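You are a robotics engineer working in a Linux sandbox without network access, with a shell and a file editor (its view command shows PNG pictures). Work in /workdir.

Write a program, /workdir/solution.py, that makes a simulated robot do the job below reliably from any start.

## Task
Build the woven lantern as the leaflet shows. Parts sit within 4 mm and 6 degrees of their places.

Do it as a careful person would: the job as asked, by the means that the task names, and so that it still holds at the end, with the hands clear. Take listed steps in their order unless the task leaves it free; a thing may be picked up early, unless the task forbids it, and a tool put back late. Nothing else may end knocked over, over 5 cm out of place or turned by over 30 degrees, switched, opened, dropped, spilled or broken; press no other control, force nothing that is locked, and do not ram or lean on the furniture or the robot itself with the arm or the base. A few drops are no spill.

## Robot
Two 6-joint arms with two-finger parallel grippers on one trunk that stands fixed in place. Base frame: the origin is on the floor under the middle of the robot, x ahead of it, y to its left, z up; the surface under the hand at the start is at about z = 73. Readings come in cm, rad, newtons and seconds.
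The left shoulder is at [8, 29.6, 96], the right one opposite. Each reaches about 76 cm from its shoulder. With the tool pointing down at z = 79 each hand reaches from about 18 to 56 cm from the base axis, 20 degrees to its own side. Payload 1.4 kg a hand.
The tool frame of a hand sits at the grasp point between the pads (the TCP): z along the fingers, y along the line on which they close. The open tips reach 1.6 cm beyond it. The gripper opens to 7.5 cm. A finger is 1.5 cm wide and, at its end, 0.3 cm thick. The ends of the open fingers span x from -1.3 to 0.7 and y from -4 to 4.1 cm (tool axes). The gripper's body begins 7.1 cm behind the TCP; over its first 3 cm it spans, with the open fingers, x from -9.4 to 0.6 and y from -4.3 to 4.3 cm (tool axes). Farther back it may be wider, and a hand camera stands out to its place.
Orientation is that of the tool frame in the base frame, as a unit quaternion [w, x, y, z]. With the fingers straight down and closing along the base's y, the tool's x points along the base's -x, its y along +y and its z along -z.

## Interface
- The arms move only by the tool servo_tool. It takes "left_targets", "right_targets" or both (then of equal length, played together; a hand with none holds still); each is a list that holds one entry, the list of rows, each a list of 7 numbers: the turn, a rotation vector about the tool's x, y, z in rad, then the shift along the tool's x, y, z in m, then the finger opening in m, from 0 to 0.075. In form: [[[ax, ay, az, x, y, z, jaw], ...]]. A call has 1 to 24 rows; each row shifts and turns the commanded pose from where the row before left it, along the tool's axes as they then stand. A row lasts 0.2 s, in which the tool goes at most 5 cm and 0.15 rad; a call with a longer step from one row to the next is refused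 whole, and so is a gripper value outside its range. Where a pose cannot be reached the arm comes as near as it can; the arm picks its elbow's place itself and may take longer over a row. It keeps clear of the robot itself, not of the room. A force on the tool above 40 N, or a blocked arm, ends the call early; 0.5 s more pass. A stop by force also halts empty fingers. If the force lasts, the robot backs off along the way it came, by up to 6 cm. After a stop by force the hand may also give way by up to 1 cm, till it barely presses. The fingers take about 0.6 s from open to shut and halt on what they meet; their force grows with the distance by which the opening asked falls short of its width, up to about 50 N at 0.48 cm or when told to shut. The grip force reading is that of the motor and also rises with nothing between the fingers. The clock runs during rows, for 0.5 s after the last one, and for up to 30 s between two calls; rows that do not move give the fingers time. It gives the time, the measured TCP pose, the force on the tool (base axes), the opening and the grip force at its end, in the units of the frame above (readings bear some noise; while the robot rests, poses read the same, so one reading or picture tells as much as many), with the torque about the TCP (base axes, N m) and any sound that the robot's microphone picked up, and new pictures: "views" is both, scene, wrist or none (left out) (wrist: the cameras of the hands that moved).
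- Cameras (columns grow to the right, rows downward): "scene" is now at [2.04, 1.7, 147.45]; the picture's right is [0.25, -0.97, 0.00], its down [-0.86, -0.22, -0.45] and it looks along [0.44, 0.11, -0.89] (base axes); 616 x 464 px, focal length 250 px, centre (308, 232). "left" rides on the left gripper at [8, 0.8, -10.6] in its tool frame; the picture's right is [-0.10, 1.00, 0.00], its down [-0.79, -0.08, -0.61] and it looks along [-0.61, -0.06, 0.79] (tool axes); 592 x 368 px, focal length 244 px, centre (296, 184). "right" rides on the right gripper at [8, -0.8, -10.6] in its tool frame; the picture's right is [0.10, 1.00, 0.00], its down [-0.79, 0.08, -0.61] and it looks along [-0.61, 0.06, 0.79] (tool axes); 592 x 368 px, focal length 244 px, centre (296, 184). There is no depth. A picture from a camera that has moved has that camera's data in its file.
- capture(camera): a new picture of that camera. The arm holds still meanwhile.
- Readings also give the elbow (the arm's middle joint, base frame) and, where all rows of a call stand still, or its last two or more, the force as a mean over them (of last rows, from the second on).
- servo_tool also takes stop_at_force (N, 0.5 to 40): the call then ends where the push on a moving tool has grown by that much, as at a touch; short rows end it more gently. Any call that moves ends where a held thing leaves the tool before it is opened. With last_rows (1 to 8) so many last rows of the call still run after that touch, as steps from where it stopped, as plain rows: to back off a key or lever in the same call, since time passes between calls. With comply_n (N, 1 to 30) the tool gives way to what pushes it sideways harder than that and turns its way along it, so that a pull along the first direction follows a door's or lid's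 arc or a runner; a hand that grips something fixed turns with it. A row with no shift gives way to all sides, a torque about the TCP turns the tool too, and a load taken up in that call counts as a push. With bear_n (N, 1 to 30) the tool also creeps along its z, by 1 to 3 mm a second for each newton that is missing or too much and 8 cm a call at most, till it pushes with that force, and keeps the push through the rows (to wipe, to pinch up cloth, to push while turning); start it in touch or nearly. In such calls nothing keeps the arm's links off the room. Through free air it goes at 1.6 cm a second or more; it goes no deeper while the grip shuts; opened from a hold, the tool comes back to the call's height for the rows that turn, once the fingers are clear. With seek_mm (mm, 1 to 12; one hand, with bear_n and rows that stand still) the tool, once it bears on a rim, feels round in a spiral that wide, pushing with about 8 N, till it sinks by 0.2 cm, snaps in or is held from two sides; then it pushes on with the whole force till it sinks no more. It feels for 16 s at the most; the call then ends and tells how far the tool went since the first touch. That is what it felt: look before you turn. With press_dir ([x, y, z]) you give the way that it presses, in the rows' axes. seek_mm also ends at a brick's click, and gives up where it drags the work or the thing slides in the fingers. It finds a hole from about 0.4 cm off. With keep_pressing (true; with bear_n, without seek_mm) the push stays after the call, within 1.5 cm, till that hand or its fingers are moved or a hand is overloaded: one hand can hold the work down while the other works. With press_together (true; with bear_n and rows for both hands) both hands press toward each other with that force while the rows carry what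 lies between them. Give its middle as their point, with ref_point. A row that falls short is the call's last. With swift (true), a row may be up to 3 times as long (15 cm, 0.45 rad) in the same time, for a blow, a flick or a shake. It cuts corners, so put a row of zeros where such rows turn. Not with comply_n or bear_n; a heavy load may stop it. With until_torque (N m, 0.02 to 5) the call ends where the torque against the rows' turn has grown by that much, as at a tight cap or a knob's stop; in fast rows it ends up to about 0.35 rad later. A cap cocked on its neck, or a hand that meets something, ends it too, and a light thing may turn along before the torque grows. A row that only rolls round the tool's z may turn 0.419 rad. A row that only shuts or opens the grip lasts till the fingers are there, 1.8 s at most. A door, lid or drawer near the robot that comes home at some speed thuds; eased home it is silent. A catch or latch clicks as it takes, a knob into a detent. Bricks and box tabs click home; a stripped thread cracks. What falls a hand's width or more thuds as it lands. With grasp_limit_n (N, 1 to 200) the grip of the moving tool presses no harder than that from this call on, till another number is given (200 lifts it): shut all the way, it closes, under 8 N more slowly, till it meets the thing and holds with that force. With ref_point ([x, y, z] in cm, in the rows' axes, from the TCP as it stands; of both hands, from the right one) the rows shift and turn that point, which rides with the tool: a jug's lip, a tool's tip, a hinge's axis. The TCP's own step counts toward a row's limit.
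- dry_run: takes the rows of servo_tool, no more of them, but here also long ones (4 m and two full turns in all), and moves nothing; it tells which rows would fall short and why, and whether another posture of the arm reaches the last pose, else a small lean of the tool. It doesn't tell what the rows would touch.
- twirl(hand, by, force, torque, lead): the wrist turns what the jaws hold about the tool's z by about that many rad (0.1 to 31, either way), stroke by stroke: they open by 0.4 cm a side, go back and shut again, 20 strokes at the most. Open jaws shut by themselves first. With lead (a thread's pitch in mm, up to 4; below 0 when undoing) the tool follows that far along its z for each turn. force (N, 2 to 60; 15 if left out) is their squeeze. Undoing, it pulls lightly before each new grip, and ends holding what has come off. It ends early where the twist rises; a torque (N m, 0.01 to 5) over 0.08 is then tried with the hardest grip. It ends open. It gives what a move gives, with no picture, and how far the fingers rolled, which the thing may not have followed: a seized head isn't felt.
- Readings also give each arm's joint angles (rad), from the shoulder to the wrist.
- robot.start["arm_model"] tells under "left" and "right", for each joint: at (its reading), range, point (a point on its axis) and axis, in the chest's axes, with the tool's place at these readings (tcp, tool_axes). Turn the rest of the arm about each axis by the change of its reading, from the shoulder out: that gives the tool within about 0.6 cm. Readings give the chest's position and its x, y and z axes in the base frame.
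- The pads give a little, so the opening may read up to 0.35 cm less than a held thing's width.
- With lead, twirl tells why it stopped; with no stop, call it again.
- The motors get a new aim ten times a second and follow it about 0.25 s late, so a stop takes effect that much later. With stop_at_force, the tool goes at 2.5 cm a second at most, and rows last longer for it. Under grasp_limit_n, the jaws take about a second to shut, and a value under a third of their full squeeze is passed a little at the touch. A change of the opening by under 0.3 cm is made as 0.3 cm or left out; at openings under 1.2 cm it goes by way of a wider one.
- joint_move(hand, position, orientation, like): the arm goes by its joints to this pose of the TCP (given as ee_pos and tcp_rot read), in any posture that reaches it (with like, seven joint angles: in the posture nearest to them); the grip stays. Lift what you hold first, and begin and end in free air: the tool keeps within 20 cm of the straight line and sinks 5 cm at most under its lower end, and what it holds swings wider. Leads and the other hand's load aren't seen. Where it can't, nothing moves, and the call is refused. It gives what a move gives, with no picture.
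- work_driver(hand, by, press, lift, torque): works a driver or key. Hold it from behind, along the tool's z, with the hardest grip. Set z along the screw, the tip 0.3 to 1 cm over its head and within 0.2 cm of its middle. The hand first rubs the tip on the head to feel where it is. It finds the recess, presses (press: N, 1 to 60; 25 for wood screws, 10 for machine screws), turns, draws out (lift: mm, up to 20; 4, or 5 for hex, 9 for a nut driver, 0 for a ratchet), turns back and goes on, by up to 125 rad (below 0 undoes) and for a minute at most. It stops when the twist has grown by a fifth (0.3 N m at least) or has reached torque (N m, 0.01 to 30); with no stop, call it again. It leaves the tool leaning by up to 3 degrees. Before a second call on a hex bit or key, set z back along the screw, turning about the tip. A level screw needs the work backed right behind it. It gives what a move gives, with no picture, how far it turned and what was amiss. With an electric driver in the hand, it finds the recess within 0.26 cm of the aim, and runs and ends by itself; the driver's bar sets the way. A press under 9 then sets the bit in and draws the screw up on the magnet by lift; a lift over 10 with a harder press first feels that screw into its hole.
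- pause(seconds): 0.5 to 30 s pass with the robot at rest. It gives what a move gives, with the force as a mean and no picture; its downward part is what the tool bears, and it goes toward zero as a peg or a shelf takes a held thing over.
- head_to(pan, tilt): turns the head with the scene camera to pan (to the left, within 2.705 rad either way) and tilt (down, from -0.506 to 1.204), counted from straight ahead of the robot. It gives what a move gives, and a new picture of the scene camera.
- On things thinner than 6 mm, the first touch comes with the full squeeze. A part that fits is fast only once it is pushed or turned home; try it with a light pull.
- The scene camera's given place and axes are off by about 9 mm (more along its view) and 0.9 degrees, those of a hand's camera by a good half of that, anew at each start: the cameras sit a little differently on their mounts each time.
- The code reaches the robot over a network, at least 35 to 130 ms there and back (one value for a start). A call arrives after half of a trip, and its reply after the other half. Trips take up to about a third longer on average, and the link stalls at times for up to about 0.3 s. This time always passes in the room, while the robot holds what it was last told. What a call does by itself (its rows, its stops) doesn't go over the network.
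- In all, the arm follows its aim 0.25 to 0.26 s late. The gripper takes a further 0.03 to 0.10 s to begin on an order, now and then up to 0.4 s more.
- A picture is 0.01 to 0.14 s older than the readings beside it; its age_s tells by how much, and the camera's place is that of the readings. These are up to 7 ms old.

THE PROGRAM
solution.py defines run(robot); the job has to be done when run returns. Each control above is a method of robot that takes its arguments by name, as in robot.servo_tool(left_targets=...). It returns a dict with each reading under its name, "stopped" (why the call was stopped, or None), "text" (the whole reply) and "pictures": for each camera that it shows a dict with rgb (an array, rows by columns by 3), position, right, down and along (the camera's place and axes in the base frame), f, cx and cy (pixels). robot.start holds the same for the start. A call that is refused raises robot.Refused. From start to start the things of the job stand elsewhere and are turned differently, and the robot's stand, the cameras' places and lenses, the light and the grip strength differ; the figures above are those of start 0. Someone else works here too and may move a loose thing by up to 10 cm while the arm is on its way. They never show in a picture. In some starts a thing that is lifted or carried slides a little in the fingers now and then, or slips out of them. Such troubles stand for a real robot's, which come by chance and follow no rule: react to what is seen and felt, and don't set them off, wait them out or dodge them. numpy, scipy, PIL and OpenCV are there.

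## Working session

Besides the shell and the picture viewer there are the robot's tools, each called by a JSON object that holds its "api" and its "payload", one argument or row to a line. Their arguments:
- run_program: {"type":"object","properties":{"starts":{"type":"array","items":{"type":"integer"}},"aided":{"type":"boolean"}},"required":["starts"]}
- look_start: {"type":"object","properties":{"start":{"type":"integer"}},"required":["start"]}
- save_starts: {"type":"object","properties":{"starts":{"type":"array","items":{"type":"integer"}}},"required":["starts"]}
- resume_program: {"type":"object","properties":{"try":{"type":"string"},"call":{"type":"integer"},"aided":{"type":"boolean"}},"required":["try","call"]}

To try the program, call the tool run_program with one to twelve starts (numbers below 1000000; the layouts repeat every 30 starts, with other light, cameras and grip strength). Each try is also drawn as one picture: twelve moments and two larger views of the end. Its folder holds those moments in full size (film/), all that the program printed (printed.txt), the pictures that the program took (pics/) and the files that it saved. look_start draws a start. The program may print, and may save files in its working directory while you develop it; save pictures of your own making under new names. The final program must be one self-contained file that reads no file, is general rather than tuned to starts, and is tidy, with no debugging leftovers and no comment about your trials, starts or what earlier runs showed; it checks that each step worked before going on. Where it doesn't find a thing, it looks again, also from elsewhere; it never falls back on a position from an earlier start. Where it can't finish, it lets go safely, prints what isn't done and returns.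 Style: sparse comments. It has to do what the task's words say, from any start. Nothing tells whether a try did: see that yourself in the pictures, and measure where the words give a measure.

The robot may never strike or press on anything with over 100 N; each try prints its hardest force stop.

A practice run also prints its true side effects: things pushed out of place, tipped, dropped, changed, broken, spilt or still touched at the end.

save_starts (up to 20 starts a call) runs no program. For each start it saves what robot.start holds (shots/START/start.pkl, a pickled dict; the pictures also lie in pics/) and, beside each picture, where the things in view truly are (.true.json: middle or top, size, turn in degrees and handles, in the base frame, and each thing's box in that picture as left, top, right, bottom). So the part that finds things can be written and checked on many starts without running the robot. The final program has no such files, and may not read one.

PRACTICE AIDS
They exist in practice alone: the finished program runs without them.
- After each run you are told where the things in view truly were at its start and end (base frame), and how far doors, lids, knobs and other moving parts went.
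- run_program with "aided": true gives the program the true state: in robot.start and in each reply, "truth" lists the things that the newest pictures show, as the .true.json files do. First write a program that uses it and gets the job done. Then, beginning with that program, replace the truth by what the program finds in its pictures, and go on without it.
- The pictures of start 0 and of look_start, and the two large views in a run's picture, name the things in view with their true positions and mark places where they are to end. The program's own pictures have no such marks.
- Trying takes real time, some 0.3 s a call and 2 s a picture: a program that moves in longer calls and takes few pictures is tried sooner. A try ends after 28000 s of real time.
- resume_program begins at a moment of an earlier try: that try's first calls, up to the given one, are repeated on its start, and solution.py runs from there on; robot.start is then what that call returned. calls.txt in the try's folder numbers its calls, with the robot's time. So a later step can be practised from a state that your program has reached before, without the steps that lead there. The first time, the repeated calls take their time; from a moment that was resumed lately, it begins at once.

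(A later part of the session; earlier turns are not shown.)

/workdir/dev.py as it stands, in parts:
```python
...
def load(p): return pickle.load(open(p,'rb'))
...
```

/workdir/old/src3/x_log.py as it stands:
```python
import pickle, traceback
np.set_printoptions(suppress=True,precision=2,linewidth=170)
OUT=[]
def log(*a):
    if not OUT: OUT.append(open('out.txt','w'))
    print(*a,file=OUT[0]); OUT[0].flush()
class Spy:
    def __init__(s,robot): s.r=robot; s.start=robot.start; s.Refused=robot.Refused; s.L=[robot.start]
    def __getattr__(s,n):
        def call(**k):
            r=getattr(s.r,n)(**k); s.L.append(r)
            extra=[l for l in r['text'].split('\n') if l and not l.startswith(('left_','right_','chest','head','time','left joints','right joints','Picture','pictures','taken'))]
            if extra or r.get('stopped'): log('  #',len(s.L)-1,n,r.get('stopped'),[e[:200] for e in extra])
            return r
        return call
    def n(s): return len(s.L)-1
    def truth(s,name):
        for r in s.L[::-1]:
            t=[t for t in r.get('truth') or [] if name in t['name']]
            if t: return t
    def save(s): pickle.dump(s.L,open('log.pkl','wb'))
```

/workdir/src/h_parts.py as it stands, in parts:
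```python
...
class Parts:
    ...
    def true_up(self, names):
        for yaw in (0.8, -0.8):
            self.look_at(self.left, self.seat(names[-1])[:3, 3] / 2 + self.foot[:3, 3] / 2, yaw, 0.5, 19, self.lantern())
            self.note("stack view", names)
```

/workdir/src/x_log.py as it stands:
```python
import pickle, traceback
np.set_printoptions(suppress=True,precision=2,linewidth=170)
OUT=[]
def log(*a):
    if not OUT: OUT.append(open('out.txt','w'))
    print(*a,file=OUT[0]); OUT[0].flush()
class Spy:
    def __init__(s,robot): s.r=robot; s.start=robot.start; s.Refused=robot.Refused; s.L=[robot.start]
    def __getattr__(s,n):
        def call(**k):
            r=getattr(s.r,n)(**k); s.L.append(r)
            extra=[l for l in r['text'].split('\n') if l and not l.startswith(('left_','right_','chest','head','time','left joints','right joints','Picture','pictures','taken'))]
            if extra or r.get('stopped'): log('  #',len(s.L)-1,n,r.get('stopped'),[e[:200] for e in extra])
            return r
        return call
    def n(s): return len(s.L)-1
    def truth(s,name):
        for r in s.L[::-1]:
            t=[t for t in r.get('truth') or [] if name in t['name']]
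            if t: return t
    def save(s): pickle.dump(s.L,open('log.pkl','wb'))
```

```bash
cd /workdir && cat src/h_parts.py build.py dev.py sub.py
```

```text
def grip_on(name, yaw, tilt, side):
    """The tool's pose in a part's frame: across the candle, spread in the crown's hole, or on a band's wall."""
    shape, R = SHAPES[name], attitude(yaw, tilt)
    if name == "candle":
        return pose((shape.height - 1.5) * Z - R @ [-0.4, 0, 0.5], R)
    if name == "crown":
        return pose((shape.height - 1.3) * Z - R @ [0, 0, 1.6], R)
    R, z = turn(yaw * Z) @ turn(side * LEAN * X) @ attitude(0, tilt), shape.height - 0.9
    wall = z * Z + np.interp(z, *shape.profile.T[::-1]) * side * level(yaw + np.pi / 2)
    return pose(wall - R @ [-0.4, 0, 0.7], R)


def jaws_for(name):
    """The openings for coming up to a part, for holding it and for letting it go."""
    return {"candle": (6.2, 0, 5.0), "crown": (0.6, 3.2, 0.6)}.get(name, (3.0, 0, 1.4))


def grips_for(name):
    """(cost, tilt, side) of the grips that hold a part well."""
    tilts = [20, 10, 30, 0, 40] if name == "crown" else [20, 10, 30, 0, 40, 50, -12, -25, -38]
    rate = 0.03 if name == "crown" else 0.01
    return [(rate * abs(tilt - 20), np.radians(tilt), side) for tilt in tilts for side in ((1,) if name in ("candle", "crown") else (1, -1))]


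class Parts:
    """The steps that pick up the round parts and put them on the foot. The right hand only brings them nearer."""

    def seat(self, name):
        height = 0 if name == "candle" else 0.2 + 2.9 * STACK.index(name)
        return pose(self.foot[:3, 3] + height * Z)

    def lantern(self):
        return ["foot", "ring", *self.placed, *(("rib", hole) for hole in self.holes)]

    def pick_plan(self, hand, name, T, grips):
        """The tool's pose for picking up a part that lies at T, and its clearance."""
        bearing, options = hand.arm.bearing(T[:3, 3]), []
        for (cost, tilt, side), yaw in itertools.product(grips, np.radians(np.arange(-100, 101, 12.5))):
            tool = T @ grip_on(name, bearing + yaw, tilt, side)
            options.append((cost + 0.4 * abs(yaw), [tool, shifted(tool, 4.5 * Z)], tool))
        return hand.choose(options, 1.3, [name, "table", "arm"], jaws_for(name)[0], NO_BALLS)

    def slide(self, tool):
        """How far above its seat a band has to be let go, so that the hand keeps clear of the ribs."""
        balls, heights = moved(hand_balls(1.4), tool), np.arange(17, 0.1, -0.2)
        balls = balls[np.linalg.norm(balls[:, :2] - self.foot[:2, 3], axis=1) < 7 + balls[:, 3]]
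        P = balls[:, :3] + heights[:, None, None] * Z
        room = np.min([(self.solids["rib", hole](P) - balls[:, 3]).min(1) for hole in self.holes], 0)
        return heights[np.minimum.accumulate(room) > 0.3].min(initial=17)

    def put_plan(self, name, held):
        """The part's poses over the lantern and where it is let go, and the clearance."""
        hand, seat, options = self.left, self.seat(name), []
        facing = heading(inv(held)[:3, 1]) - np.pi / 2
        hover = (RING_TOP + 1.4 if name == "candle" else 92.8) - seat[2, 3]
        for yaw in np.radians(np.arange(-90, 91, 7.5)):
            T = seat @ pose(R=turn((hand.arm.bearing(seat[:3, 3]) + yaw - facing) * Z))
            slide = self.slide(T @ inv(held)) if "band" in name else 0
            poses = shifted(T, hover * Z), shifted(T, slide * Z)
            options.append((0.4 * abs(yaw) + 0.25 * slide, [P @ inv(held) for P in poses], poses))
        return hand.choose(options, 1.3, self.lantern() + ["arm"], jaws_for(name)[2], NO_BALLS)

    def fitting_grips(self, name):
        """The grips with which the left hand can put a part in its place, with the cost of doing so."""
        fitting = []
        for cost, tilt, side in grips_for(name):
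            held = inv(grip_on(name, 0, tilt, side))
            poses, room = self.put_plan(name, held)
            spare = self.put_plan(name, held @ pose(-Z, turn(0.05 * Y)))[1] if room > 0.8 else 0
            if spare > 0.5:
                fitting.append((cost + 0.25 * (poses[1][2, 3] - self.seat(name)[2, 3]), tilt, side))
        return fitting

    def carrier(self, name, fitting):
        """Which hand takes a part, the tool's pose for it, and whether it can go on to the lantern."""
        tool, room = self.pick_plan(self.left, name, self.at[name], fitting)
        if room > 0.8:
            return self.left, tool, True
        plans = [(hand, *self.pick_plan(hand, name, self.at[name], grips_for(name))) for hand in self.hands]
        hand, other_tool, other_room = max(plans, key=lambda plan: min(plan[2], 1.3) - 0.01 * np.linalg.norm(plan[0].arm.point[0] - self.at[name][:3, 3]))
        if room > max(other_room - 0.2, 0.2):
            return self.left, tool, True
        if other_room < 0.1:
            raise Trouble(f"the {name} is out of reach")
        return hand, other_tool, False

    def fetch(self, name):
        """Ends with the part in the left hand; one that lies awkwardly is first set down nearer."""
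        if name not in self.at:
            self.survey(name)
        fitting = self.fitting_grips(name)
        for _ in range(4):
            hand = self.carrier(name, fitting)[0]
            self.ready(hand)
            self.locate(hand, name)
            chosen, tool, onward = self.carrier(name, fitting)
            self.ready(chosen)
            self.pick(chosen, name, tool)
            if onward:
                return
            self.set_down(chosen, fitting)
        raise Trouble(f"the {name} cannot be brought in reach")

    def pick(self, hand, name, tool):
        wide, tight, _ = jaws_for(name)
        hand.go(shifted(tool, 4.5 * Z), jaw=wide, rest=1, picture=True)
        T, score = find_part(hand.view(NO_BALLS), SHAPES[name], self.at[name], 2)
        self.note("pick", hand.side, name, offset(self.at[name], T)[3:], round(score, 2), np.degrees(heading(tool[:3, 1]) - np.pi / 2), np.degrees(np.arcsin(-tool[2, 0])))
        if score < 0.4:
            raise Trouble(f"the {name} is not under the hand")
        tool = shifted(tool, offset(self.at[name], T)[3:])
        if np.linalg.norm(offset(hand.T, tool)[3:5]) > 0.4:
            hand.glide(shifted(tool, 3.5 * Z), step=1.5)
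        hand.glide(tool, step=1.5)
        hand.settle(tool, 0.2)
        hand.grip(tight)
        hand.hold(name, inv(hand.T) @ T)
        hand.check_hold()
        del self.at[name]
        self.furnish()
        hand.rise(4.5 * Z, rest=1, picture=True)
        self.see_load(hand)

    def see_load(self, hand):
        T, quality = find_held_part(hand.view(NO_BALLS), SHAPES[hand.holds], hand.T @ hand.held)
        self.note("held", hand.holds, hand.gap, offset(hand.T @ hand.held, T), round(quality, 2))
        if quality > 0.3:
            hand.hold(hand.holds, inv(hand.T) @ T)

    def free_spots(self, hand, radius):
        """Bare places on the table, the handiest first."""
        spots = spots_in(24, 52, -28, 60, 3)
        solids = [drum(T[:3, 3], SHAPES[name].radius, 80) for name, T in self.at.items()]
        solids += [self.solids[name] for name in ("foot", "block", "leaflet")]
        spots = spots[np.min([solid(spots + Z) for solid in solids], 0) > radius + 2.5]
        far = lambda hand: np.linalg.norm(spots[:, :2] - hand.arm.point[0, :2], axis=1)
        return spots[np.argsort(np.abs(far(self.left) - 40) + np.maximum(far(hand) - 45, 0) + 0.5 * np.abs(spots[:, 0] - 32))]

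    def set_down(self, hand, fitting=None):
        """Sets a part on the table, where the left hand can take it with a fitting grip."""
        name, facing = hand.holds, heading(inv(hand.held)[:3, 1]) - np.pi / 2
        for spot in self.free_spots(hand, SHAPES[name].radius)[:40]:
            options = []
            for yaw in np.radians(np.arange(-90, 91, 15)):
                tool = pose(spot + 0.25 * Z, turn((hand.arm.bearing(spot) + yaw - facing) * Z)) @ inv(hand.held)
                options.append((0.4 * abs(yaw), [tool, shifted(tool, 4.5 * Z)], tool))
            tool, room = hand.choose(options, 1.5, ["table"], jaws_for(name)[2], NO_BALLS)
            if room > 1 and (not fitting or self.pick_plan(self.left, name, pose(spot), fitting)[1] > 1.2):
                break
        else:
            raise Trouble(f"there is no place to set the {name} down")
        self.note("set down", hand.side, name, spot)
        hand.go(shifted(tool, 4.5 * Z), rest=1, picture=True)
        place = tool @ hand.held
        self.see_load(hand)
        tool = place @ inv(hand.held)
        hand.glide(tool, step=1.2)
        hand.settle(tool, 0.2, hand.held[:3, 3])
        hand.let_go(jaws_for(name)[2])
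        hand.rise(4.5 * Z)
        self.at[name] = pose(spot)
        self.furnish()

    def hover(self, name):
        """Brings the load over its place and sees how it lies in the fingers; returns where it is let go."""
        hand = self.left
        self.ready(hand)
        for move in (hand.go, hand.glide):
            poses, room = self.put_plan(name, hand.held)
            if room < 0.2:
                raise Trouble(f"the {name} lies badly in the fingers")
            before = hand.held
            move(poses[0] @ inv(hand.held), rest=1, picture=True)
            self.see_load(hand)
            if np.linalg.norm(offset(before, hand.held) * [7, 7, 7, 1, 1, 1]) < 0.5:
                break
        return poses[1]

    def add_candle(self):
        hand, shape = self.left, SHAPES["candle"]
        self.fetch("candle")
        seat = self.hover("candle")
        for attempt in range(6):
            view = hand.view(moved([[0, 0, z, 2.0] for z in (0.5, 2, 3.5, 5)], hand.T @ hand.held))
            foot, _, quality = fit_outline([view], self.foot, foot_outline, (8, 5, 3, 2), [0.01] * 3 + [0.5] * 3)
            self.note("ring", offset(self.foot, foot), round(quality, 2))
            if quality < 0.4:
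                raise Trouble("the foot is not in its place")
            mouth = apply(foot, (RING_TOP - FOOT_TOP) * Z) + 0.04 * max(attempt - 1, 0) * level(2.4 * attempt)
            at = lambda height: pose(mouth + height * Z, seat[:3, :3]) @ inv(hand.held)
            if self.insert(at, mouth, Z, 1.4) > 0.6:
                break
            hand.glide(at(1.4), step=0.7, rest=1, picture=True)
            self.see_load(hand)
        else:
            raise Trouble("the candle does not go into the ring")
        hand.let_go(jaws_for("candle")[2])
        hand.rise(5.5 * Z, rest=1, picture=True)
        T, quality = find_held_part(hand.view(NO_BALLS), shape, self.seat("candle"))
        self.note("candle", offset(self.seat("candle"), T), round(quality, 2))
        if quality < 0.3 or np.linalg.norm(offset(self.seat("candle"), T)[3:]) > 0.8:
            raise Trouble("the candle does not stand in the ring")
        self.placed.append("candle")
        self.furnish()

    def add_ring(self, name):
        """Lowers a band or the crown over the ribs as far as the hand can follow, and lets it go."""
        hand = self.left
        if name not in self.placed:
            self.fetch(name)
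            low = self.hover(name)
            self.note("slide", name, low[2, 3] - self.seat(name)[2, 3])
            hand.glide(low @ inv(hand.held), step=1.5)
            hand.settle(low @ inv(hand.held), 0.1, hand.held[:3, 3], 6)
            self.note("off", apply(hand.T, hand.held[:3, 3]) - low[:3, 3])
            hand.let_go(jaws_for(name)[2])
            hand.rise((93.5 - low[2, 3]) * Z)
            self.placed.append(name)
            self.furnish()
        self.true_up([name])

    def true_up(self, names):
        for yaw in (0.8, -0.8):
            self.look_at(self.left, self.seat(names[-1])[:3, 3] / 2 + self.foot[:3, 3] / 2, yaw, 0.5, 19, self.lantern())
            self.note("stack view", names)


# build.py final | dev [TRY CALL] [extra.py]
import glob,sys,re
src=''.join(open(f).read() for f in sorted(glob.glob('/workdir/src/[a-w]_*.py')))
a=sys.argv[1:]
if a[0]=='final': src=re.sub(r'(?m)^ *self\.note\(.*\n','',src)
else:
    ex=[x for x in a[1:] if x.endswith('.py')]; a=[x for x in a if x not in ex]
    src+='RESUME=%r\n'%((a[1],int(a[2])) if len(a)>1 else None,)+''.join(open('/workdir/src/'+f).read() for f in ['x_log.py','y_base.py']+ex)
open('/workdir/solution.py','w').write(src.rstrip()+'\n')
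import pickle,time,glob,sys,os
for _f in sorted(glob.glob('/workdir/src/[a-w]_*.py')): exec(compile(open(_f).read(),_f,'exec'))
np.set_printoptions(suppress=True,precision=2,linewidth=170)
def load(p): return pickle.load(open(p,'rb'))
def q2R(q): return Rotation.from_quat([q[1],q[2],q[3],q[0]]).as_matrix()
def sheet(ims,cols,out='/workdir/pics/a.png'):
    h=max(i.shape[0] for i in ims); w=max(i.shape[1] for i in ims)
    ims=[np.pad(i if i.ndim==3 else np.dstack([i]*3),((0,h-i.shape[0]),(0,w-i.shape[1]),(0,0))) for i in ims]
    while len(ims)%cols: ims.append(0*ims[0])
    cv2.imwrite(out,np.clip(np.vstack([np.hstack(ims[i:i+cols]) for i in range(0,len(ims),cols)]),0,255).astype(np.uint8)[...,::-1])
def dots(im,u,s=1,col=(255,0,255),r=1):
    for q in np.reshape(u,(-1,2)):
        if np.all(np.abs(q)<5000): cv2.circle(im,(int((q[0]+.5)*s),int((q[1]+.5)*s)),r,col,-1)
    return im
def sub(p,*pairs):
    p='/workdir/src/'+p; s=open(p).read()
    for a,b in pairs:
        assert s.count(a)==1,(p,s.count(a),a[:70]); s=s.replace(a,b)
    open(p,'w').write(s)
def between(p,a,b,new):
    p='/workdir/src/'+p; s=open(p).read(); i=s.index(a); j=s.index(b,i+1) if b else len(s)
    open(p,'w').write(s[:i]+new+s[j:])
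```

```bash
cd /workdir && python3 build.py dev && python3 -c "import ast;ast.parse(open('solution.py').read())"
```

```text
(no output)
```

{"api": "run_program", "payload": {
  "starts": [4,8],
  "aided": true
}}

```text
start 4: the program ran to its end; ended at 998 s after 530 calls; force stops 0; side effects: none; picture: runs/020_start4/film.png
truly, at the start (base frame, cm): drilled lantern foot middle [43.9, 13.6, 74.5], turned 177.0 degrees; battery candle middle [64.5, -13.1, 76.3], turned 53.0 degrees; cane rib middle [45.5, -6.7, 82.5], turned 90.0 degrees; cane rib middle [45.5, -10.9, 82.5], turned 90.0 degrees; cane rib middle [45.5, -15.1, 82.5], turned 90.0 degrees; cane rib middle [45.5, -19.3, 82.5], turned 90.0 degrees; cane rib middle [50.5, -6.7, 82.5], turned 90.0 degrees; cane rib middle [50.5, -10.9, 82.5], turned 90.0 degrees; cane rib middle [50.5, -15.1, 82.5], turned 90.0 degrees; cane rib middle [50.5, -19.3, 82.5], turned 90.0 degrees; black lantern band middle [37.0, 52.9, 74.5], turned 107.0 degrees; wide openwork band middle [49.0, 33.3, 74.5], turned -62.0 degrees; striped lantern band middle [34.9, -34.2, 74.5], turned 117.0 degrees; narrow openwork band middle [67.1, 49.8, 74.5], turned -167.0 degrees; red lantern band middle [27.5, 24.6, 74.5], turned -100.0 degrees; black lantern crown middle [27.8, 5.7, 74.3], turned -160.0 degrees
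truly, at the end (base frame, cm): drilled lantern foot middle [43.9, 13.5, 74.5], turned 177.0 degrees; battery candle middle [43.9, 13.5, 78.5], turned 108.0 degrees; cane rib middle [43.3, 9.0, 82.5], turned -105.0 degrees; cane rib middle [46.6, 9.9, 82.5], turned -82.0 degrees; cane rib middle [41.0, 16.9, 82.5], turned -60.0 degrees; cane rib middle [43.7, 18.1, 82.5], turned -59.0 degrees; black lantern band middle [43.8, 13.7, 76.6], turned 50.0 degrees; wide openwork band middle [44.0, 13.2, 79.5], turned -96.0 degrees; striped lantern band middle [44.3, 13.2, 82.4], turned -161.0 degrees; narrow openwork band middle [44.2, 13.4, 85.3], turned 158.0 degrees; red lantern band middle [44.2, 13.3, 88.2], turned -98.0 degrees; black lantern crown middle [44.1, 13.4, 91.0], turned -130.0 degrees; cream inner hoop middle [31.8, -64.5, 73.7], turned -90.0 degrees
The lantern is built.

start 8: the program ran to its end; ended at 56 s after 18 calls; force stops 0; side effects: none; picture: runs/020_start8/film.png
truly, at the start (base frame, cm): drilled lantern foot middle [35.2, 22.2, 74.5], turned 162.0 degrees; battery candle middle [17.9, 13.0, 76.3], turned 82.0 degrees; cane rib middle [40.5, 3.3, 82.5], turned 90.0 degrees; cane rib middle [40.5, -0.9, 82.5], turned 90.0 degrees; cane rib middle [40.5, -5.1, 82.5], turned 90.0 degrees; cane rib middle [40.5, -9.3, 82.5], turned 90.0 degrees; cane rib middle [45.5, 3.3, 82.5], turned 90.0 degrees; cane rib middle [45.5, -0.9, 82.5], turned 90.0 degrees; cane rib middle [45.5, -5.1, 82.5], turned 90.0 degrees; cane rib middle [45.5, -9.3, 82.5], turned 90.0 degrees; black lantern band middle [33.1, 60.5, 74.5], turned 15.0 degrees; wide openwork band middle [38.7, 41.8, 74.5], turned 101.0 degrees; striped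 lantern band middle [30.3, -22.2, 74.5], turned 91.0 degrees; narrow openwork band middle [53.0, 61.3, 74.5], turned 154.0 degrees; red lantern band middle [22.3, 39.1, 74.5], turned -178.0 degrees; black lantern crown middle [26.3, -4.2, 74.3], turned -54.0 degrees
truly, at the end (base frame, cm): drilled lantern foot middle [35.2, 22.2, 74.5], turned 162.0 degrees; battery candle middle [17.9, 13.0, 76.3], turned 82.0 degrees; cane rib middle [40.5, -0.9, 82.5], turned 90.0 degrees; cane rib middle [40.5, -5.1, 82.5], turned 90.0 degrees; cane rib middle [40.5, -9.3, 82.5], turned 90.0 degrees; cane rib middle [45.5, 3.3, 82.5], turned 90.0 degrees; cane rib middle [45.5, -0.9, 82.5], turned 90.0 degrees; cane rib middle [45.5, -5.1, 82.5], turned 90.0 degrees; cane rib middle [45.5, -9.3, 82.5], turned 90.0 degrees; black lantern band middle [33.1, 60.5, 74.5], turned 15.0 degrees; wide openwork band middle [38.7, 41.8, 74.5], turned 101.0 degrees; striped lantern band middle [30.3, -22.2, 74.5], turned 91.0 degrees; narrow openwork band middle [53.0, 61.3, 74.5], turned 154.0 degrees; red lantern band middle [22.3, 39.1, 74.5], turned -178.0 degrees; black lantern crown middle [26.3, -4.2, 74.3], turned -54.0 degrees; cream inner hoop middle [26.8, -54.5, 73.7], turned -90.0 degrees
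Not finished: the left arm was held up. Ribs missing: 8; parts missing: candle, black band, wide openwork band, striped band, narrow openwork band, red band, crown.
The left hand could not be drawn back: the left arm was held up.
```

```bash
cd /workdir; grep -c hoop lay.txt; grep -l hoop shots/*/pics/*.json shots/*/*.json 2>/dev/null | head; grep -v '   in\|   top' runs/020_start4/out.txt | cut -c1-200; echo; cut -c1-260 runs/020_start8/out.txt
```

```text
1
shots/1/pics/000_left.true.json
shots/1/pics/000_right.true.json
shots/1/pics/000_scene.true.json
0 STEP get_bearings
4 sight left 0 [ 0.06 -0.    0.71 -0.18  1.77  0.21] 1.0
5 sight left 0 [-0.02  0.    0.78  0.23  0.02  0.01] 0.9196428571428571
6 sight left 0 [-0.    0.    0.79  0.07 -0.04 -0.27] 0.9598214285714286
7 sight left 0 [-0.   -0.    0.78 -0.13 -0.1  -0.13] 1.0
8 sight left 1 [-0.01 -0.   -0.01 -0.47  1.28  0.43] 0.8161764705882353
9 sight left 1 [-0.01 -0.   -0.   -0.05 -0.01  0.26] 0.725
9 zero [-0.27 -0.24 -0.35 -2.72 -2.61 -0.63] [-0.3   0.78  0.2 ] 0.7866937427376994
9 bearings [44.26 13.56 75.  ] [ 48.08 -13.05  76.45] [0.26 0.76 0.  ] ['crown', 'wide openwork band', 'narrow openwork band', 'candle', 'red band', 'striped band', 'black band']
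9 STEP add_candle
12 sight right 0 [-0.01 -0.03  0.07  0.65  0.    0.38] 0.85
13 sight right 0 [-0.    0.01  0.   -0.13  0.18 -0.32] 0.7857142857142857
14 sight right 0 [ 0.01 -0.01 -0.01  0.11  0.21  0.75] 0.7222222222222222
15 sight right 0 [0.01 0.   0.   0.01 0.1  0.07] 0.6916666666666667
15 zero [-1.27  0.13  0.03  0.71 -1.49  2.23] [ 0.14  0.17 -0.05] 0.5847082696536264
16 locate right candle [-0.56 -0.05 -0.11] 0.5429590804427862
17 pick right candle [ 0.21 -0.16  0.16] 0.63 40.931645412874104 29.999999999999993
20 held candle 3.65 [-0.02  0.02  0.04 -0.11 -0.12 -0.11] 0.87
20 set down right candle [27. -4. 73.]
21 held candle 3.65 [-0.    0.01  0.1  -0.01  0.   -0.  ] 0.75
27 locate left candle [ 0.37 -0.5   0.3 ] 0.9920580463409424
28 pick left candle [ 0.07 -0.06 -0.05] 0.97 -58.22356806273048 19.999999999999996
32 held candle 3.66 [-0.01  0.   -0.   -0.05  0.08  0.07] 0.65
33 held candle 3.66 [ 0.01  0.11  0.19 -0.55  0.26  0.37] 0.74
34 held candle 3.66 [-0.03 -0.08 -0.    0.37 -0.22 -0.13] 0.64
34 ring [ 0.    0.   -0.   -0.07 -0.07  0.06] 0.92
46 candle [-0.01  0.02  0.05 -0.04  0.12  0.19] 0.71
46 STEP add_rib
47 rack left 3 [ 0.25  0.14 18.1 ] 1.733580601785856
52 over 0 7.07 [-0.06  0.07 -0.  ] 1.0 [ 6.09 -0.04 16.03] [-0.62 -0.01 -0.78] 0.91
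70 stands 0 [ 0.08  0.03 -0.01] 1.8607233894416513
70 STEP add_rib
72 rack right 0 [-0.01 -0.19 18.1 ] 1.9944204341508516
78 offer right [-0.31  0.6  -0.54] [-0.   -0.21  0.02] 1.7496697492278654
84 over 7 0.87 [-0.01  0.14 -0.  ] 1.0 [ 5.08 -0.01 16.79] [-0.53 -0.04 -0.42] 0.99
94 over 7 0.86 [ 0.02  0.23 -0.  ] 1.0 [ 5.09 -0.   16.79] [-0.54 -0.04 -0.41] 0.99
111 stands 7 [0.16 0.01 0.01] 1.9997901036279306
111 STEP add_rib
113 rack right 1 [ 0.04 -0.1  18.1 ] 1.994748423056218
122 offer right [-0.47  0.8  -0.49] [-0.01 -0.26  0.02] 1.8596145559254857
130 over 1 0.77 [-0.06  0.14 -0.  ] 1.0 [ 5.   -0.05 16.88] [-0.47  0.01 -0.37] 0.96
148 stands 1 [ 0.22 -0.06  0.02] 1.9743898508397089
148 STEP add_rib
150 rack right 2 [ 0.15 -0.12 18.1 ] 1.5780694255849745
157 offer right [-0.61  1.   -0.39] [-0.01 -0.18  0.01] 1.634187486818115
165 over 6 0.69 [ 0.   -0.08 -0.  ] 1.0 [ 5.    0.01 17.22] [-0.3  -0.02 -0.09] 0.95
184 stands 6 [-0.32  0.32 -0.05] 1.815130917249792
184 STEP add_rib
186 rack right 4 [-0.14 -0.21 18.1 ] 1.9824759510598833
194 offer right [-0.7   1.   -0.32] [-0.   -0.24  0.03] 1.6961647802586448
201 over 2 0.73 [-0.07  0.26 -0.  ] 1.0 [ 4.77 -0.01 16.89] [-0.42 -0.   -0.45] 0.88
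217 stands 2 [-0.36 -0.17 -0.05] 1.9387824442614252
217 STEP add_rib
219 rack right 5 [-0.15 -0.13 18.1 ] 1.9854738575888895
226 offer right [-0.63  0.9  -0.35] [-0.   -0.27  0.03] 1.4033487579034278
234 over 5 0.55 [ 0.06  0.11 -0.  ] 1.0 [ 4.8   0.   16.74] [-0.5   0.01 -0.57] 0.57
250 stands 5 [ 0.24 -0.25  0.01] 1.2458811793318105
250 STEP add_rib
253 rack right 6 [ 0.15  0.02 18.1 ] 1.997366490092353
260 offer right [-0.74  0.9  -0.36] [-0.   -0.32  0.02] 1.5100649766848073
268 over 3 0.61 [ 0.04  0.2  -0.  ] 1.0 [ 4.97  0.02 16.75] [-0.45 -0.   -0.52] 0.85
284 stands 3 [ 0.16 -0.11 -0.03] 1.7215157065295421
284 STEP add_rib
287 rack right 7 [ 0.06 -0.17 18.1 ] 1.9983336197436934
294 offer right [-0.66  1.4  -0.38] [-0.01 -0.28  0.01] 1.4729658438929194
301 over 4 0.56 [ 0.08 -0.12  0.  ] 1.0 [ 4.99  0.1  16.95] [-0.39 -0.03 -0.34] 0.58
313 over 4 0.72 [ 0.09 -0.12  0.  ] 0.92 [ 4.94  0.04 16.85] [-0.42 -0.01 -0.43] 0.56
325 over 4 0.7 [ 0.03 -0.12 -0.  ] 1.0 [ 5.02  0.02 16.83] [-0.42  0.02 -0.43] 0.59
337 over 4 0.68 [ 0.1  -0.11 -0.  ] 0.92 [ 5.05  0.08 16.82] [-0.42 -0.01 -0.44] 0.58
349 over 4 0.69 [ 0.07 -0.18 -0.  ] 0.92 [ 5.14  0.09 16.79] [-0.42 -0.02 -0.44] 0.56
356 over 4 0.7 [ 0.1  -0.13  0.  ] 1.0 [ 5.11  0.07 16.8 ] [-0.41 -0.02 -0.44] 0.58
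370 TROUBLE add_rib a rib does not go into its hole
375 survey {'crown': array([28. ,  5.6]), 'wide openwork band': array([48.8, 32.4]), 'narrow openwork band': array([66.8, 48.8]), 'red band': array([28. , 24.4]), 'black band': array([37.2, 51.6]), 's
376 foot [ 0.   -0.    0.    0.2   0.01 -0.21] 0.6160714285714286
379 offer left [ 0.54 -1.3   0.08] [ 0.   -0.29  0.03] 1.5740105821005437
388 offer right [-0.08  1.1  -0.31] [-0.01 -0.28 -0.  ] 1.6273949029444794
395 over 4 0.53 [-0.14 -0.13 -0.  ] 1.0 [ 4.76  0.08 16.5 ] [-0.54 -0.02 -0.8 ] 0.58
408 over 4 0.53 [-0.13 -0.09 -0.  ] 1.0 [ 4.76  0.09 16.5 ] [-0.54 -0.02 -0.8 ] 0.63
422 stands 4 [ 0.05  0.08 -0.03] 0.9900137420859825
422 STEP add_ring black band
423 locate left black band [ 0.36  1.76 -0.24] 0.8245123624801636
424 pick left black band [-0.12 -0.05  0.07] 0.75 36.48984421870157 19.683498079413685
428 held black band 0.5 [-0.05 -0.04  0.07  0.83  0.35 -0.22] 0.49
429 held black band 0.5 [ 0.06 -0.01  0.08 -0.21 -0.47 -0.27] 0.53
430 held black band 0.5 [-0.02  0.01 -0.08  0.07  0.26  0.04] 0.53
430 slide black band 7.800000000000026
434 off [-0.01 -0.01 -0.1 ]
437 stack view ['black band']
438 stack view ['black band']
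438 STEP add_ring wide openwork band
439 locate left wide openwork band [ 0.57  1.11 -0.13] 0.9332754168175161
440 pick left wide openwork band [-0.04  0.03 -0.14] 0.89 4.6152156006132525 19.683498079413685
444 held wide openwork band 0.5 [-0.02  0.02 -0.06 -0.2  -0.04  0.29] 0.75
445 held wide openwork band 0.5 [-0.    0.    0.06 -0.03  0.02  0.  ] 0.52
445 slide wide openwork band 8.000000000000028
447 off [-0.04  0.04 -0.08]
450 stack view ['wide openwork band']
451 stack view ['wide openwork band']
451 STEP add_ring striped band
453 locate right striped band [-1.15 -0.38 -0.04] 0.6738893342018127
454 pick right striped band [-0.03  0.23 -0.06] 0.69 -8.772186713868152 19.683498079413685
459 held striped band 0.48 [-0.03  0.02 -0.15  0.01 -0.15  0.01] 0.12
459 set down right striped band [33. -7. 73.]
460 held striped band 0.48 [-0.02 -0.01 -0.12 -0.16 -0.14  0.16] 0.52
467 locate left striped band [-0.05 -0.32  0.23] 0.8094491195678711
468 pick left striped band [-0.08 -0.   -0.07] 0.66 -54.16301081848578 19.683498079413685
471 held striped band 0.5 [-0.01  0.01 -0.13 -0.13 -0.25 -0.03] 0.22
472 held striped band 0.5 [-0.02  0.01  0.06 -0.12 -0.15  0.09] 0.42
473 held striped band 0.5 [ 0.   -0.   -0.03 -0.03  0.06  0.07] 0.37
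473 slide striped band 5.400000000000034
476 off [ 0.05 -0.05 -0.04]
479 stack view ['striped band']
480 stack view ['striped band']
480 STEP add_ring narrow openwork band
481 locate left narrow openwork band [ 0.72  0.86 -0.38] 0.9218685626983643
482 pick left narrow openwork band [ 0.21 -0.06  0.03] 0.84 17.712542482476792 39.27345020734955
487 held narrow openwork band 0.53 [ 0.02  0.   -0.02 -0.41 -0.39 -0.12] 0.58
488 held narrow openwork band 0.53 [ 0.   -0.13 -0.   -1.08  0.3   0.07] 0.08
488 slide narrow openwork band 3.80000000000004
494 off [-0.04  0.03 -0.07]
497 stack view ['narrow openwork band']
498 stack view ['narrow openwork band']
498 STEP add_ring red band
499 locate left red band [-0.22  0.45 -0.09] 0.7456425967812538
500 pick left red band [0.17 0.1  0.16] 0.67 -38.3083978073938 19.683498079413685
504 held red band 0.53 [-0.02  0.02 -0.06 -0.11  0.07  0.2 ] 0.94
505 held red band 0.53 [-0.    0.    0.06  0.02 -0.02 -0.01] 0.88
505 slide red band 1.6000000000000512
507 off [-0.03  0.01 -0.05]
510 stack view ['red band']
511 stack view ['red band']
511 STEP add_ring crown
512 locate left crown [0.03 0.25 0.19] 0.9959104061126709
513 pick left crown [ 0.02 -0.09  0.06] 0.99 -47.63397142202621 19.999999999999996
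516 held crown 2.45 [-0.05 -0.01  0.   -0.04 -0.18  0.05] 0.93
517 held crown 2.48 [ 0.04  0.   -0.01 -0.05  0.09  0.  ] 0.75
517 slide crown 0.0
520 off [-0.01  0.03  0.03]
523 stack view ['crown']
524 stack view ['crown']
524 STEP true_up
525 stack view ['black band', 'wide openwork band', 'striped band', 'narrow openwork band', 'red band', 'crown']
526 stack view ['black band', 'wide openwork band', 'striped band', 'narrow openwork band', 'red band', 'crown']

0 STEP get_bearings
4 sight left 0 [-0.02 -0.03  0.41  0.95  1.1   0.21] 1.0
5 sight left 0 [-0.11  0.    0.7  -0.1  -0.31  0.07] 0.9151785714285714
6 sight left 0 [-0.04  0.03  0.72  0.03  0.01  0.04] 0.9553571428571429
7 sight left 0 [ 0.01  0.03  0.78 -0.21 -0.13 -0.18] 0.9508928571428571
8 sight left 1 [-0.02  0.01  0.07  0.51  2.25  0.34] 0.8174603174603174
9 sight left 1 [-0.01 -0.   -0.01 -0.21 -0.07  0.25] 0.6583333333333333
9 zero [-0.66 -0.24  0.06  1.96 -0.57  2.43] [ 1.01 -0.56 -0.1 ] 0.6633279780508671
9 bearings [35.36 21.43 75.  ] [43.23 -3.97 76.45] [0.16 1.03 0.  ] ['crown', 'wide openwork band', 'narrow openwork band', 'black band', 'striped band', 'red band', 'candle']
9 STEP add_candle
10 locate left candle [ 0.04 -1.61 -2.5 ] 0.8401163816452026
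  # 11 servo_tool None ["left hand out of reach, approached as far as the arm can: row 20 (row 20: the arm would meet the robot's body; short by 0.9 cm and 0.07 rad)"]
11 TROUBLE add_candle the left arm was held up
  # 12 servo_tool None ["left hand out of reach, approached as far as the arm can: row 1 (row 1: the arm would meet the robot's body; short by 0.9 cm and 0.0 rad)"]
12 TROUBLE add_candle the left arm was held up
  # 13 servo_tool None ["left hand out of reach, approached as far as the arm can: row 1 (row 1: the arm would meet the robot's body; short by 1.4 cm and 0.0 rad)"]
13 TROUBLE add_candle the left arm was held up
  # 14 servo_tool None ["left hand out of reach, approached as far as the arm can: row 1 (row 1: the arm would meet the robot's body; short by 1.3 cm and 0.0 rad)"]
14 TROUBLE add_candle the left arm was held up
  # 15 servo_tool None ["left hand out of reach, approached as far as the arm can: row 1 (row 1: the arm would meet the robot's body; short by 1.3 cm and 0.0 rad)"]
15 TROUBLE add_candle the left arm was held up
  # 16 servo_tool None ["left hand out of reach, approached as far as the arm can: row 1 (row 1: the arm would meet the robot's body; short by 1.3 cm and 0.0 rad)"]
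16 TROUBLE add_candle the left arm was held up
  # 17 servo_tool None ["left hand out of reach, approached as far as the arm can: row 1 (row 1: the arm would meet the robot's body; short by 1.3 cm and 0.0 rad)"]
```

View /workdir/runs/020_start4/film.png

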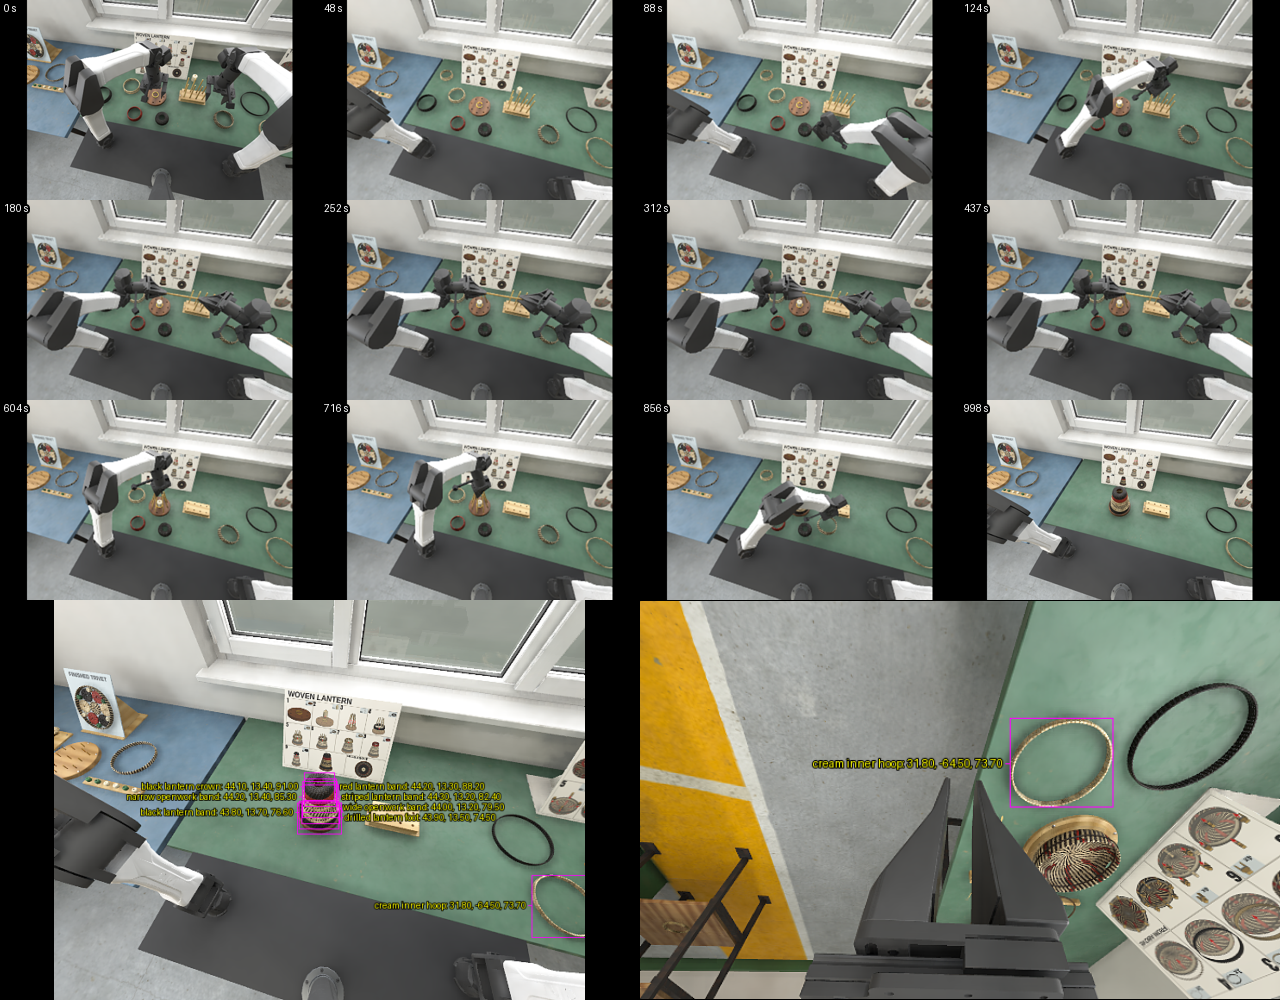

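```bash
cd /workdir
cat > tr.py <<'E'
from dev import *
L=load('runs/%s/log.pkl'%sys.argv[1]); a=int(sys.argv[2])
foot=None; last={}
for i,r in enumerate(L):
    T=r.get('truth') or []
    if i==0: print(T[0]); print(T[2])
    for t in T:
        if 'foot' in t['name']: foot=np.array(t['middle'])
    if i<a or not r.get('pictures'): continue
    out=[]
    for t in T:
        d=np.array(t['middle'])-foot
        if np.hypot(*d[:2])<1.5 and 'foot' not in t['name'] and 'rib' not in t['name'] and 'candle' not in t['name']: out.append('%s %s'%(t['name'][:3]+t['name'][-1],d))
    print(i,round(r['time']),foot[:2],' '.join(out))
E
python3 tr.py 020_start4 423; sed -n '/^301 over/,/^370 TROU/p' runs/020_start4/out.txt | cut -c1-110 | head -60
```

```text
{'name': 'drilled lantern foot', 'centre': [43.9, 13.6, 74.5], 'size': [16.0, 16.0, 3.1], 'yaw': 177.0, 'tilt': 0, 'foot_top_z': [73.0, 76.1]}
{'name': 'cane rib', 'centre': [45.5, -6.7, 82.5], 'size': [0.8, 0.8, 18.1], 'yaw': 90.0, 'tilt': 0, 'foot_top_z': [73.5, 91.6]}
301 over 4 0.56 [ 0.08 -0.12  0.  ] 1.0 [ 4.99  0.1  16.95] [-0.39 -0.03 -0.34] 0.58
303    in 0.79 0.95 [-0.01 -0.09  0.  ] 1.3
304    in 0.44 0.51 [ 0.03  0.04 -0.  ] 0.6
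305    in 0.19 0.28 [-0.12  0.03  0.02] -0.0
306    in -0.06 -0.06 [-0.16  0.19  0.03] -0.8
307    in -0.31 -0.32 [-0.19  0.23  0.03] 0.3
308    in -0.56 -0.51 [-0.16  0.25  0.03] -0.3
309    in -0.81 -0.68 [-0.16  0.24  0.03] 0.7
310    in -1.06 -0.98 [-0.06  0.06  0.01] 4.6
313 over 4 0.72 [ 0.09 -0.12  0.  ] 0.92 [ 4.94  0.04 16.85] [-0.42 -0.01 -0.43] 0.56
315    in 0.86 0.89 [-0.13  0.15  0.02] 1.5
316    in 0.51 0.64 [-0.12  0.06  0.02] 2.6
317    in 0.26 0.46 [-0.11 -0.03  0.02] 1.9
318    in 0.01 0.07 [-0.01 -0.05  0.  ] -0.3
319    in -0.24 -0.19 [-0.07  0.04  0.01] 0.6
320    in -0.49 -0.67 [-0.1   0.01  0.02] -0.9
321    in -0.74 -0.82 [-0.13  0.03  0.02] 0.0
322    in -0.99 -0.9 [-0.13  0.03  0.02] 5.7
325 over 4 0.7 [ 0.03 -0.12 -0.  ] 1.0 [ 5.02  0.02 16.83] [-0.42  0.02 -0.43] 0.59
327    in 0.86 0.81 [-0.17  0.09  0.03] -0.7
328    in 0.51 0.64 [-0.14  0.08  0.03] 3.5
329    in 0.26 0.27 [-0.04 -0.03  0.01] 0.2
330    in 0.01 0.07 [-0.05 -0.04  0.01] 0.5
331    in -0.24 -0.29 [-0.16  0.11  0.03] -1.3
332    in -0.49 -0.46 [-0.11  0.02  0.02] 1.2
333    in -0.74 -0.7 [-0.05  0.04  0.01] -0.8
334    in -0.99 -0.88 [-0.13  0.07  0.02] 4.6
337 over 4 0.68 [ 0.1  -0.11 -0.  ] 0.92 [ 5.05  0.08 16.82] [-0.42 -0.01 -0.44] 0.58
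339    in 0.86 0.9 [-0.12  0.07  0.02] 1.0
340    in 0.51 0.53 [-0.06 -0.06  0.01] 0.3
341    in 0.26 0.28 [-0.13 -0.02  0.02] -0.4
342    in 0.01 -0.1 [-0.23  0.11  0.04] -0.8
343    in -0.24 -0.28 [-0.24  0.15  0.04] -0.0
344    in -0.49 -0.48 [-0.23  0.06  0.04] 0.9
345    in -0.74 -0.71 [-0.18  0.06  0.03] -0.5
346    in -0.99 -0.91 [-0.12  0.03  0.02] 6.9
349 over 4 0.69 [ 0.07 -0.18 -0.  ] 0.92 [ 5.14  0.09 16.79] [-0.42 -0.02 -0.44] 0.56
351    in 0.81 0.92 [-0.13 -0.01  0.02] 0.0
352    in 0.46 0.61 [-0.2   0.05  0.03] 3.0
353    in 0.21 0.54 [-0.2  -0.01  0.03] 6.0
356 over 4 0.7 [ 0.1  -0.13  0.  ] 1.0 [ 5.11  0.07 16.8 ] [-0.41 -0.02 -0.44] 0.58
358    in 0.78 0.87 [-0.07  0.14  0.01] 0.3
359    in 0.43 0.53 [-0.1   0.03  0.02] 1.1
360    in 0.18 0.28 [-0.16  0.06  0.03] -0.3
361    in 0.18 0.22 [-0.15  0.08  0.03] -0.2
362    in 0.18 0.18 [-0.18  0.1   0.03] 0.1
363    in 0.18 0.23 [-0.09  0.05  0.02] -0.4
364    in -0.07 0.03 [-0.18  0.08  0.03] 0.5
365    in -0.32 -0.21 [-0.22  0.11  0.04] 0.2
366    in -0.57 -0.75 [-0.2   0.14  0.04] -0.1
367    in -0.82 -0.92 [-0.12  0.11  0.02] 1.2
368    in -1.07 -0.92 [ 0.03 -0.11 -0.01] 5.0
370 TROUBLE add_rib a rib does not go into its holeTraceback (most recent call last):
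  File "/workdir/tr.py", line 8, in <module>
    if 'foot' in t['name']: foot=np.array(t['middle'])
                                          ~^^^^^^^^^^
KeyError: 'middle'
```

```bash
cd /workdir && sed -i "s/'middle'/'centre'/g; s/if i==0: print(T\[0\]); print(T\[2\])//" tr.py && python3 tr.py 020_start4 423; grep -B1 '   top' runs/020_start4/out.txt | grep '   in' | cut -c1-80;  sed -n '/^395 over/,/^422 stands/p' runs/020_start4/out.txt | cut -c1-110; cat runs/020_start4/calls.txt | sed -n '400,403p' | cut -c1-200
```

```text
423 732 [43.9 13.5] 
424 734 [43.9 13.5] 
428 740 [43.9 13.5] 
429 744 [43.9 13.5] blad [-0.6  0.3 20.6]
430 746 [43.9 13.5] blad [-0.6  1.1 20.6]
437 756 [43.9 13.5] blad [-0.1  0.2  2.2]
438 760 [43.9 13.5] blad [-0.1  0.2  2.2]
439 769 [43.9 13.5] blad [-0.1  0.2  2.2]
440 771 [43.9 13.5] blad [-0.1  0.2  2.2]
444 776 [43.9 13.5] blad [-0.1  0.2  2.2]
445 780 [43.9 13.5] blad [-0.1  0.2  2.2] widd [ 0.2 -0.4 19.9]
450 788 [43.9 13.5] blad [-0.1  0.2  2.2] widd [ 0.2 -0.3  5.1]
451 792 [43.9 13.5] blad [-0.1  0.2  2.2] widd [ 0.2 -0.3  5.1]
453 815 [43.9 13.5] blad [-0.1  0.2  2.2] widd [ 0.2 -0.3  5.1]
454 822 [43.9 13.5] blad [-0.1  0.2  2.2] widd [ 0.2 -0.3  5.1]
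459 828 [43.9 13.5] blad [-0.1  0.2  2.2] widd [ 0.2 -0.3  5.1]
460 831 [43.9 13.5] blad [-0.1  0.2  2.2] widd [ 0.2 -0.3  5.1]
467 850 [43.9 13.5] blad [-0.1  0.2  2.2] widd [ 0.2 -0.3  5.1]
468 851 [43.9 13.5] blad [-0.1  0.2  2.2] widd [ 0.2 -0.3  5.1]
471 856 [43.9 13.5] blad [-0.1  0.2  2.2] widd [ 0.2 -0.3  5.1]
472 860 [43.9 13.5] blad [-0.1  0.2  2.2] widd [ 0.2 -0.3  5.1] strd [ 0.  -0.2 20. ]
473 861 [43.9 13.5] blad [-0.1  0.2  2.2] widd [ 0.2 -0.3  5.1] strd [ 0.1 -0.1 20. ]
479 869 [43.9 13.5] blad [-0.1  0.2  2.1] widd [ 0.1 -0.3  5.1] strd [ 0.4 -0.4  8. ]
480 873 [43.9 13.5] blad [-0.1  0.2  2.1] widd [ 0.1 -0.3  5.1] strd [ 0.4 -0.4  8. ]
481 888 [43.9 13.5] blad [-0.1  0.2  2.1] widd [ 0.1 -0.3  5.1] strd [ 0.4 -0.4  8. ]
482 890 [43.9 13.5] blad [-0.1  0.2  2.1] widd [ 0.1 -0.3  5.1] strd [ 0.4 -0.4  8. ]
487 896 [43.9 13.5] blad [-0.1  0.2  2.1] widd [ 0.1 -0.3  5.1] strd [ 0.4 -0.4  8. ]
488 902 [43.9 13.5] blad [-0.1  0.2  2.1] widd [ 0.1 -0.3  5.1] strd [ 0.4 -0.4  8. ] nard [-0.1 -0.2 19.5]
497 912 [43.9 13.5] blad [-0.1  0.2  2.1] widd [ 0.1 -0.3  5.1] strd [ 0.4 -0.4  8. ] nard [ 0.3 -0.1 10.9]
498 916 [43.9 13.5] blad [-0.1  0.2  2.1] widd [ 0.1 -0.3  5.1] strd [ 0.4 -0.4  8. ] nard [ 0.3 -0.1 10.9]
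499 928 [43.9 13.5] blad [-0.1  0.2  2.1] widd [ 0.1 -0.3  5.1] strd [ 0.4 -0.4  8. ] nard [ 0.3 -0.1 10.9]
500 930 [43.9 13.5] blad [-0.1  0.2  2.1] widd [ 0.1 -0.3  5.1] strd [ 0.4 -0.4  8. ] nard [ 0.3 -0.1 10.9]
504 936 [43.9 13.5] blad [-0.1  0.2  2.1] widd [ 0.1 -0.3  5.1] strd [ 0.4 -0.4  8. ] nard [ 0.3 -0.1 10.9]
505 940 [43.9 13.5] blad [-0.1  0.2  2.1] widd [ 0.1 -0.3  5.1] strd [ 0.4 -0.4  8. ] nard [ 0.3 -0.1 10.9] redd [ 0.1 -0.3 19.9]
510 948 [43.9 13.5] blad [-0.1  0.2  2.1] widd [ 0.1 -0.3  5.1] strd [ 0.4 -0.4  8. ] nard [ 0.3 -0.1 10.9] redd [ 0.2 -0.2 13.8]
511 951 [43.9 13.5] blad [-0.1  0.2  2.1] widd [ 0.1 -0.3  5.1] strd [ 0.4 -0.4  8. ] nard [ 0.3 -0.1 10.9] redd [ 0.2 -0.2 13.8]
512 954 [43.9 13.5] blad [-0.1  0.2  2.1] widd [ 0.1 -0.3  5.1] strd [ 0.4 -0.4  8. ] nard [ 0.3 -0.1 10.9] redd [ 0.2 -0.2 13.8]
513 956 [43.9 13.5] blad [-0.1  0.2  2.1] widd [ 0.1 -0.3  5.1] strd [ 0.4 -0.4  8. ] nard [ 0.3 -0.1 10.9] redd [ 0.2 -0.2 13.8]
516 966 [43.9 13.5] blad [-0.1  0.2  2.1] widd [ 0.1 -0.3  5.1] strd [ 0.4 -0.4  8. ] nard [ 0.3 -0.1 10.9] redd [ 0.2 -0.2 13.8]
517 970 [43.9 13.5] blad [-0.1  0.2  2.1] widd [ 0.1 -0.3  5.1] strd [ 0.4 -0.4  8. ] nard [ 0.3 -0.1 10.9] redd [ 0.2 -0.2 13.8] blan [ 0.1 -0.1 19.8]
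523 978 [43.9 13.5] blad [-0.1  0.2  2.1] widd [ 0.1 -0.3  5. ] strd [ 0.4 -0.3  7.9] nard [ 0.3 -0.1 10.8] redd [ 0.3 -0.2 13.7] blan [ 0.2 -0.1 16.5]
524 982 [43.9 13.5] blad [-0.1  0.2  2.1] widd [ 0.1 -0.3  5. ] strd [ 0.4 -0.3  7.9] nard [ 0.3 -0.1 10.8] redd [ 0.3 -0.2 13.7] blan [ 0.2 -0.1 16.5]
525 986 [43.9 13.5] blad [-0.1  0.2  2.1] widd [ 0.1 -0.3  5. ] strd [ 0.4 -0.3  7.9] nard [ 0.3 -0.1 10.8] redd [ 0.3 -0.2 13.7] blan [ 0.2 -0.1 16.5]
526 990 [43.9 13.5] blad [-0.1  0.2  2.1] widd [ 0.1 -0.3  5. ] strd [ 0.4 -0.3  7.9] nard [ 0.3 -0.1 10.8] redd [ 0.3 -0.2 13.7] blan [ 0.2 -0.1 16.5]
66    in -1.81 -1.56 [ 0.19 -0.08  0.03] 7.6
107    in -1.77 -1.59 [ 0.01 -0.07  0.01] 7.5
143    in -1.98 -1.52 [0.05 0.01 0.01] 8.6
179    in -2.06 -1.68 [ 0.02 -0.04  0.01] 8.4
213    in -1.62 -1.41 [-0.1   0.05  0.01] 3.6
245    in -1.62 -1.31 [-0.14 -0.1   0.03] 5.4
279    in -1.64 -1.35 [-0.14  0.11  0.03] 6.1
418    in -1.52 -1.02 [ 0.01 -0.02 -0.  ] 11.4
395 over 4 0.53 [-0.14 -0.13 -0.  ] 1.0 [ 4.76  0.08 16.5 ] [-0.54 -0.02 -0.8 ] 0.58
397    in 0.95 0.98 [-0.21 -0.02  0.04] -0.3
398    in 0.6 0.83 [ 0.02  0.05 -0.  ] -1.6
399    in 0.25 0.53 [ 0.08 -0.06 -0.01] -0.2
400    in 0.0 0.3 [ 0.07 -0.08 -0.01] 1.1
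401    in -0.25 -0.13 [-0.11  0.15  0.02] -0.1
402    in -0.5 -0.28 [-0.09  0.14  0.02] 0.6
403    in -0.75 -0.55 [-0.13  0.08  0.02] 0.8
404    in -1.0 -0.73 [-0.13  0.08  0.02] -0.1
405    in -1.25 -0.88 [-0.09  0.07  0.02] 5.9
408 over 4 0.53 [-0.13 -0.09 -0.  ] 1.0 [ 4.76  0.09 16.5 ] [-0.54 -0.02 -0.8 ] 0.63
410    in 0.58 0.86 [-0.02 -0.17  0.  ] 0.7
411    in 0.23 0.42 [-0.06 -0.01  0.01] 0.8
412    in -0.02 0.26 [-0.02  0.03  0.  ] 0.6
413    in -0.27 -0.0 [-0.04  0.02  0.01] -0.0
414    in -0.52 -0.13 [-0.06  0.07  0.01] 1.0
415    in -0.77 -0.45 [-0.07  0.07  0.01] 1.1
416    in -1.02 -0.7 [-0.12  0.05  0.02] 1.1
417    in -1.27 -0.91 [-0.07  0.02  0.01] 2.1
418    in -1.52 -1.02 [ 0.01 -0.02 -0.  ] 11.4
419    top [ 0.45 -0.05 -0.09]
420    top [ 0.11 -0.01 -0.02]
422 stands 4 [ 0.05  0.08 -0.03] 0.9900137420859825
400 703.9 s servo_tool
401 704.7 s servo_tool
402 705.4 s servo_tool
403 706.2 s servo_tool
```

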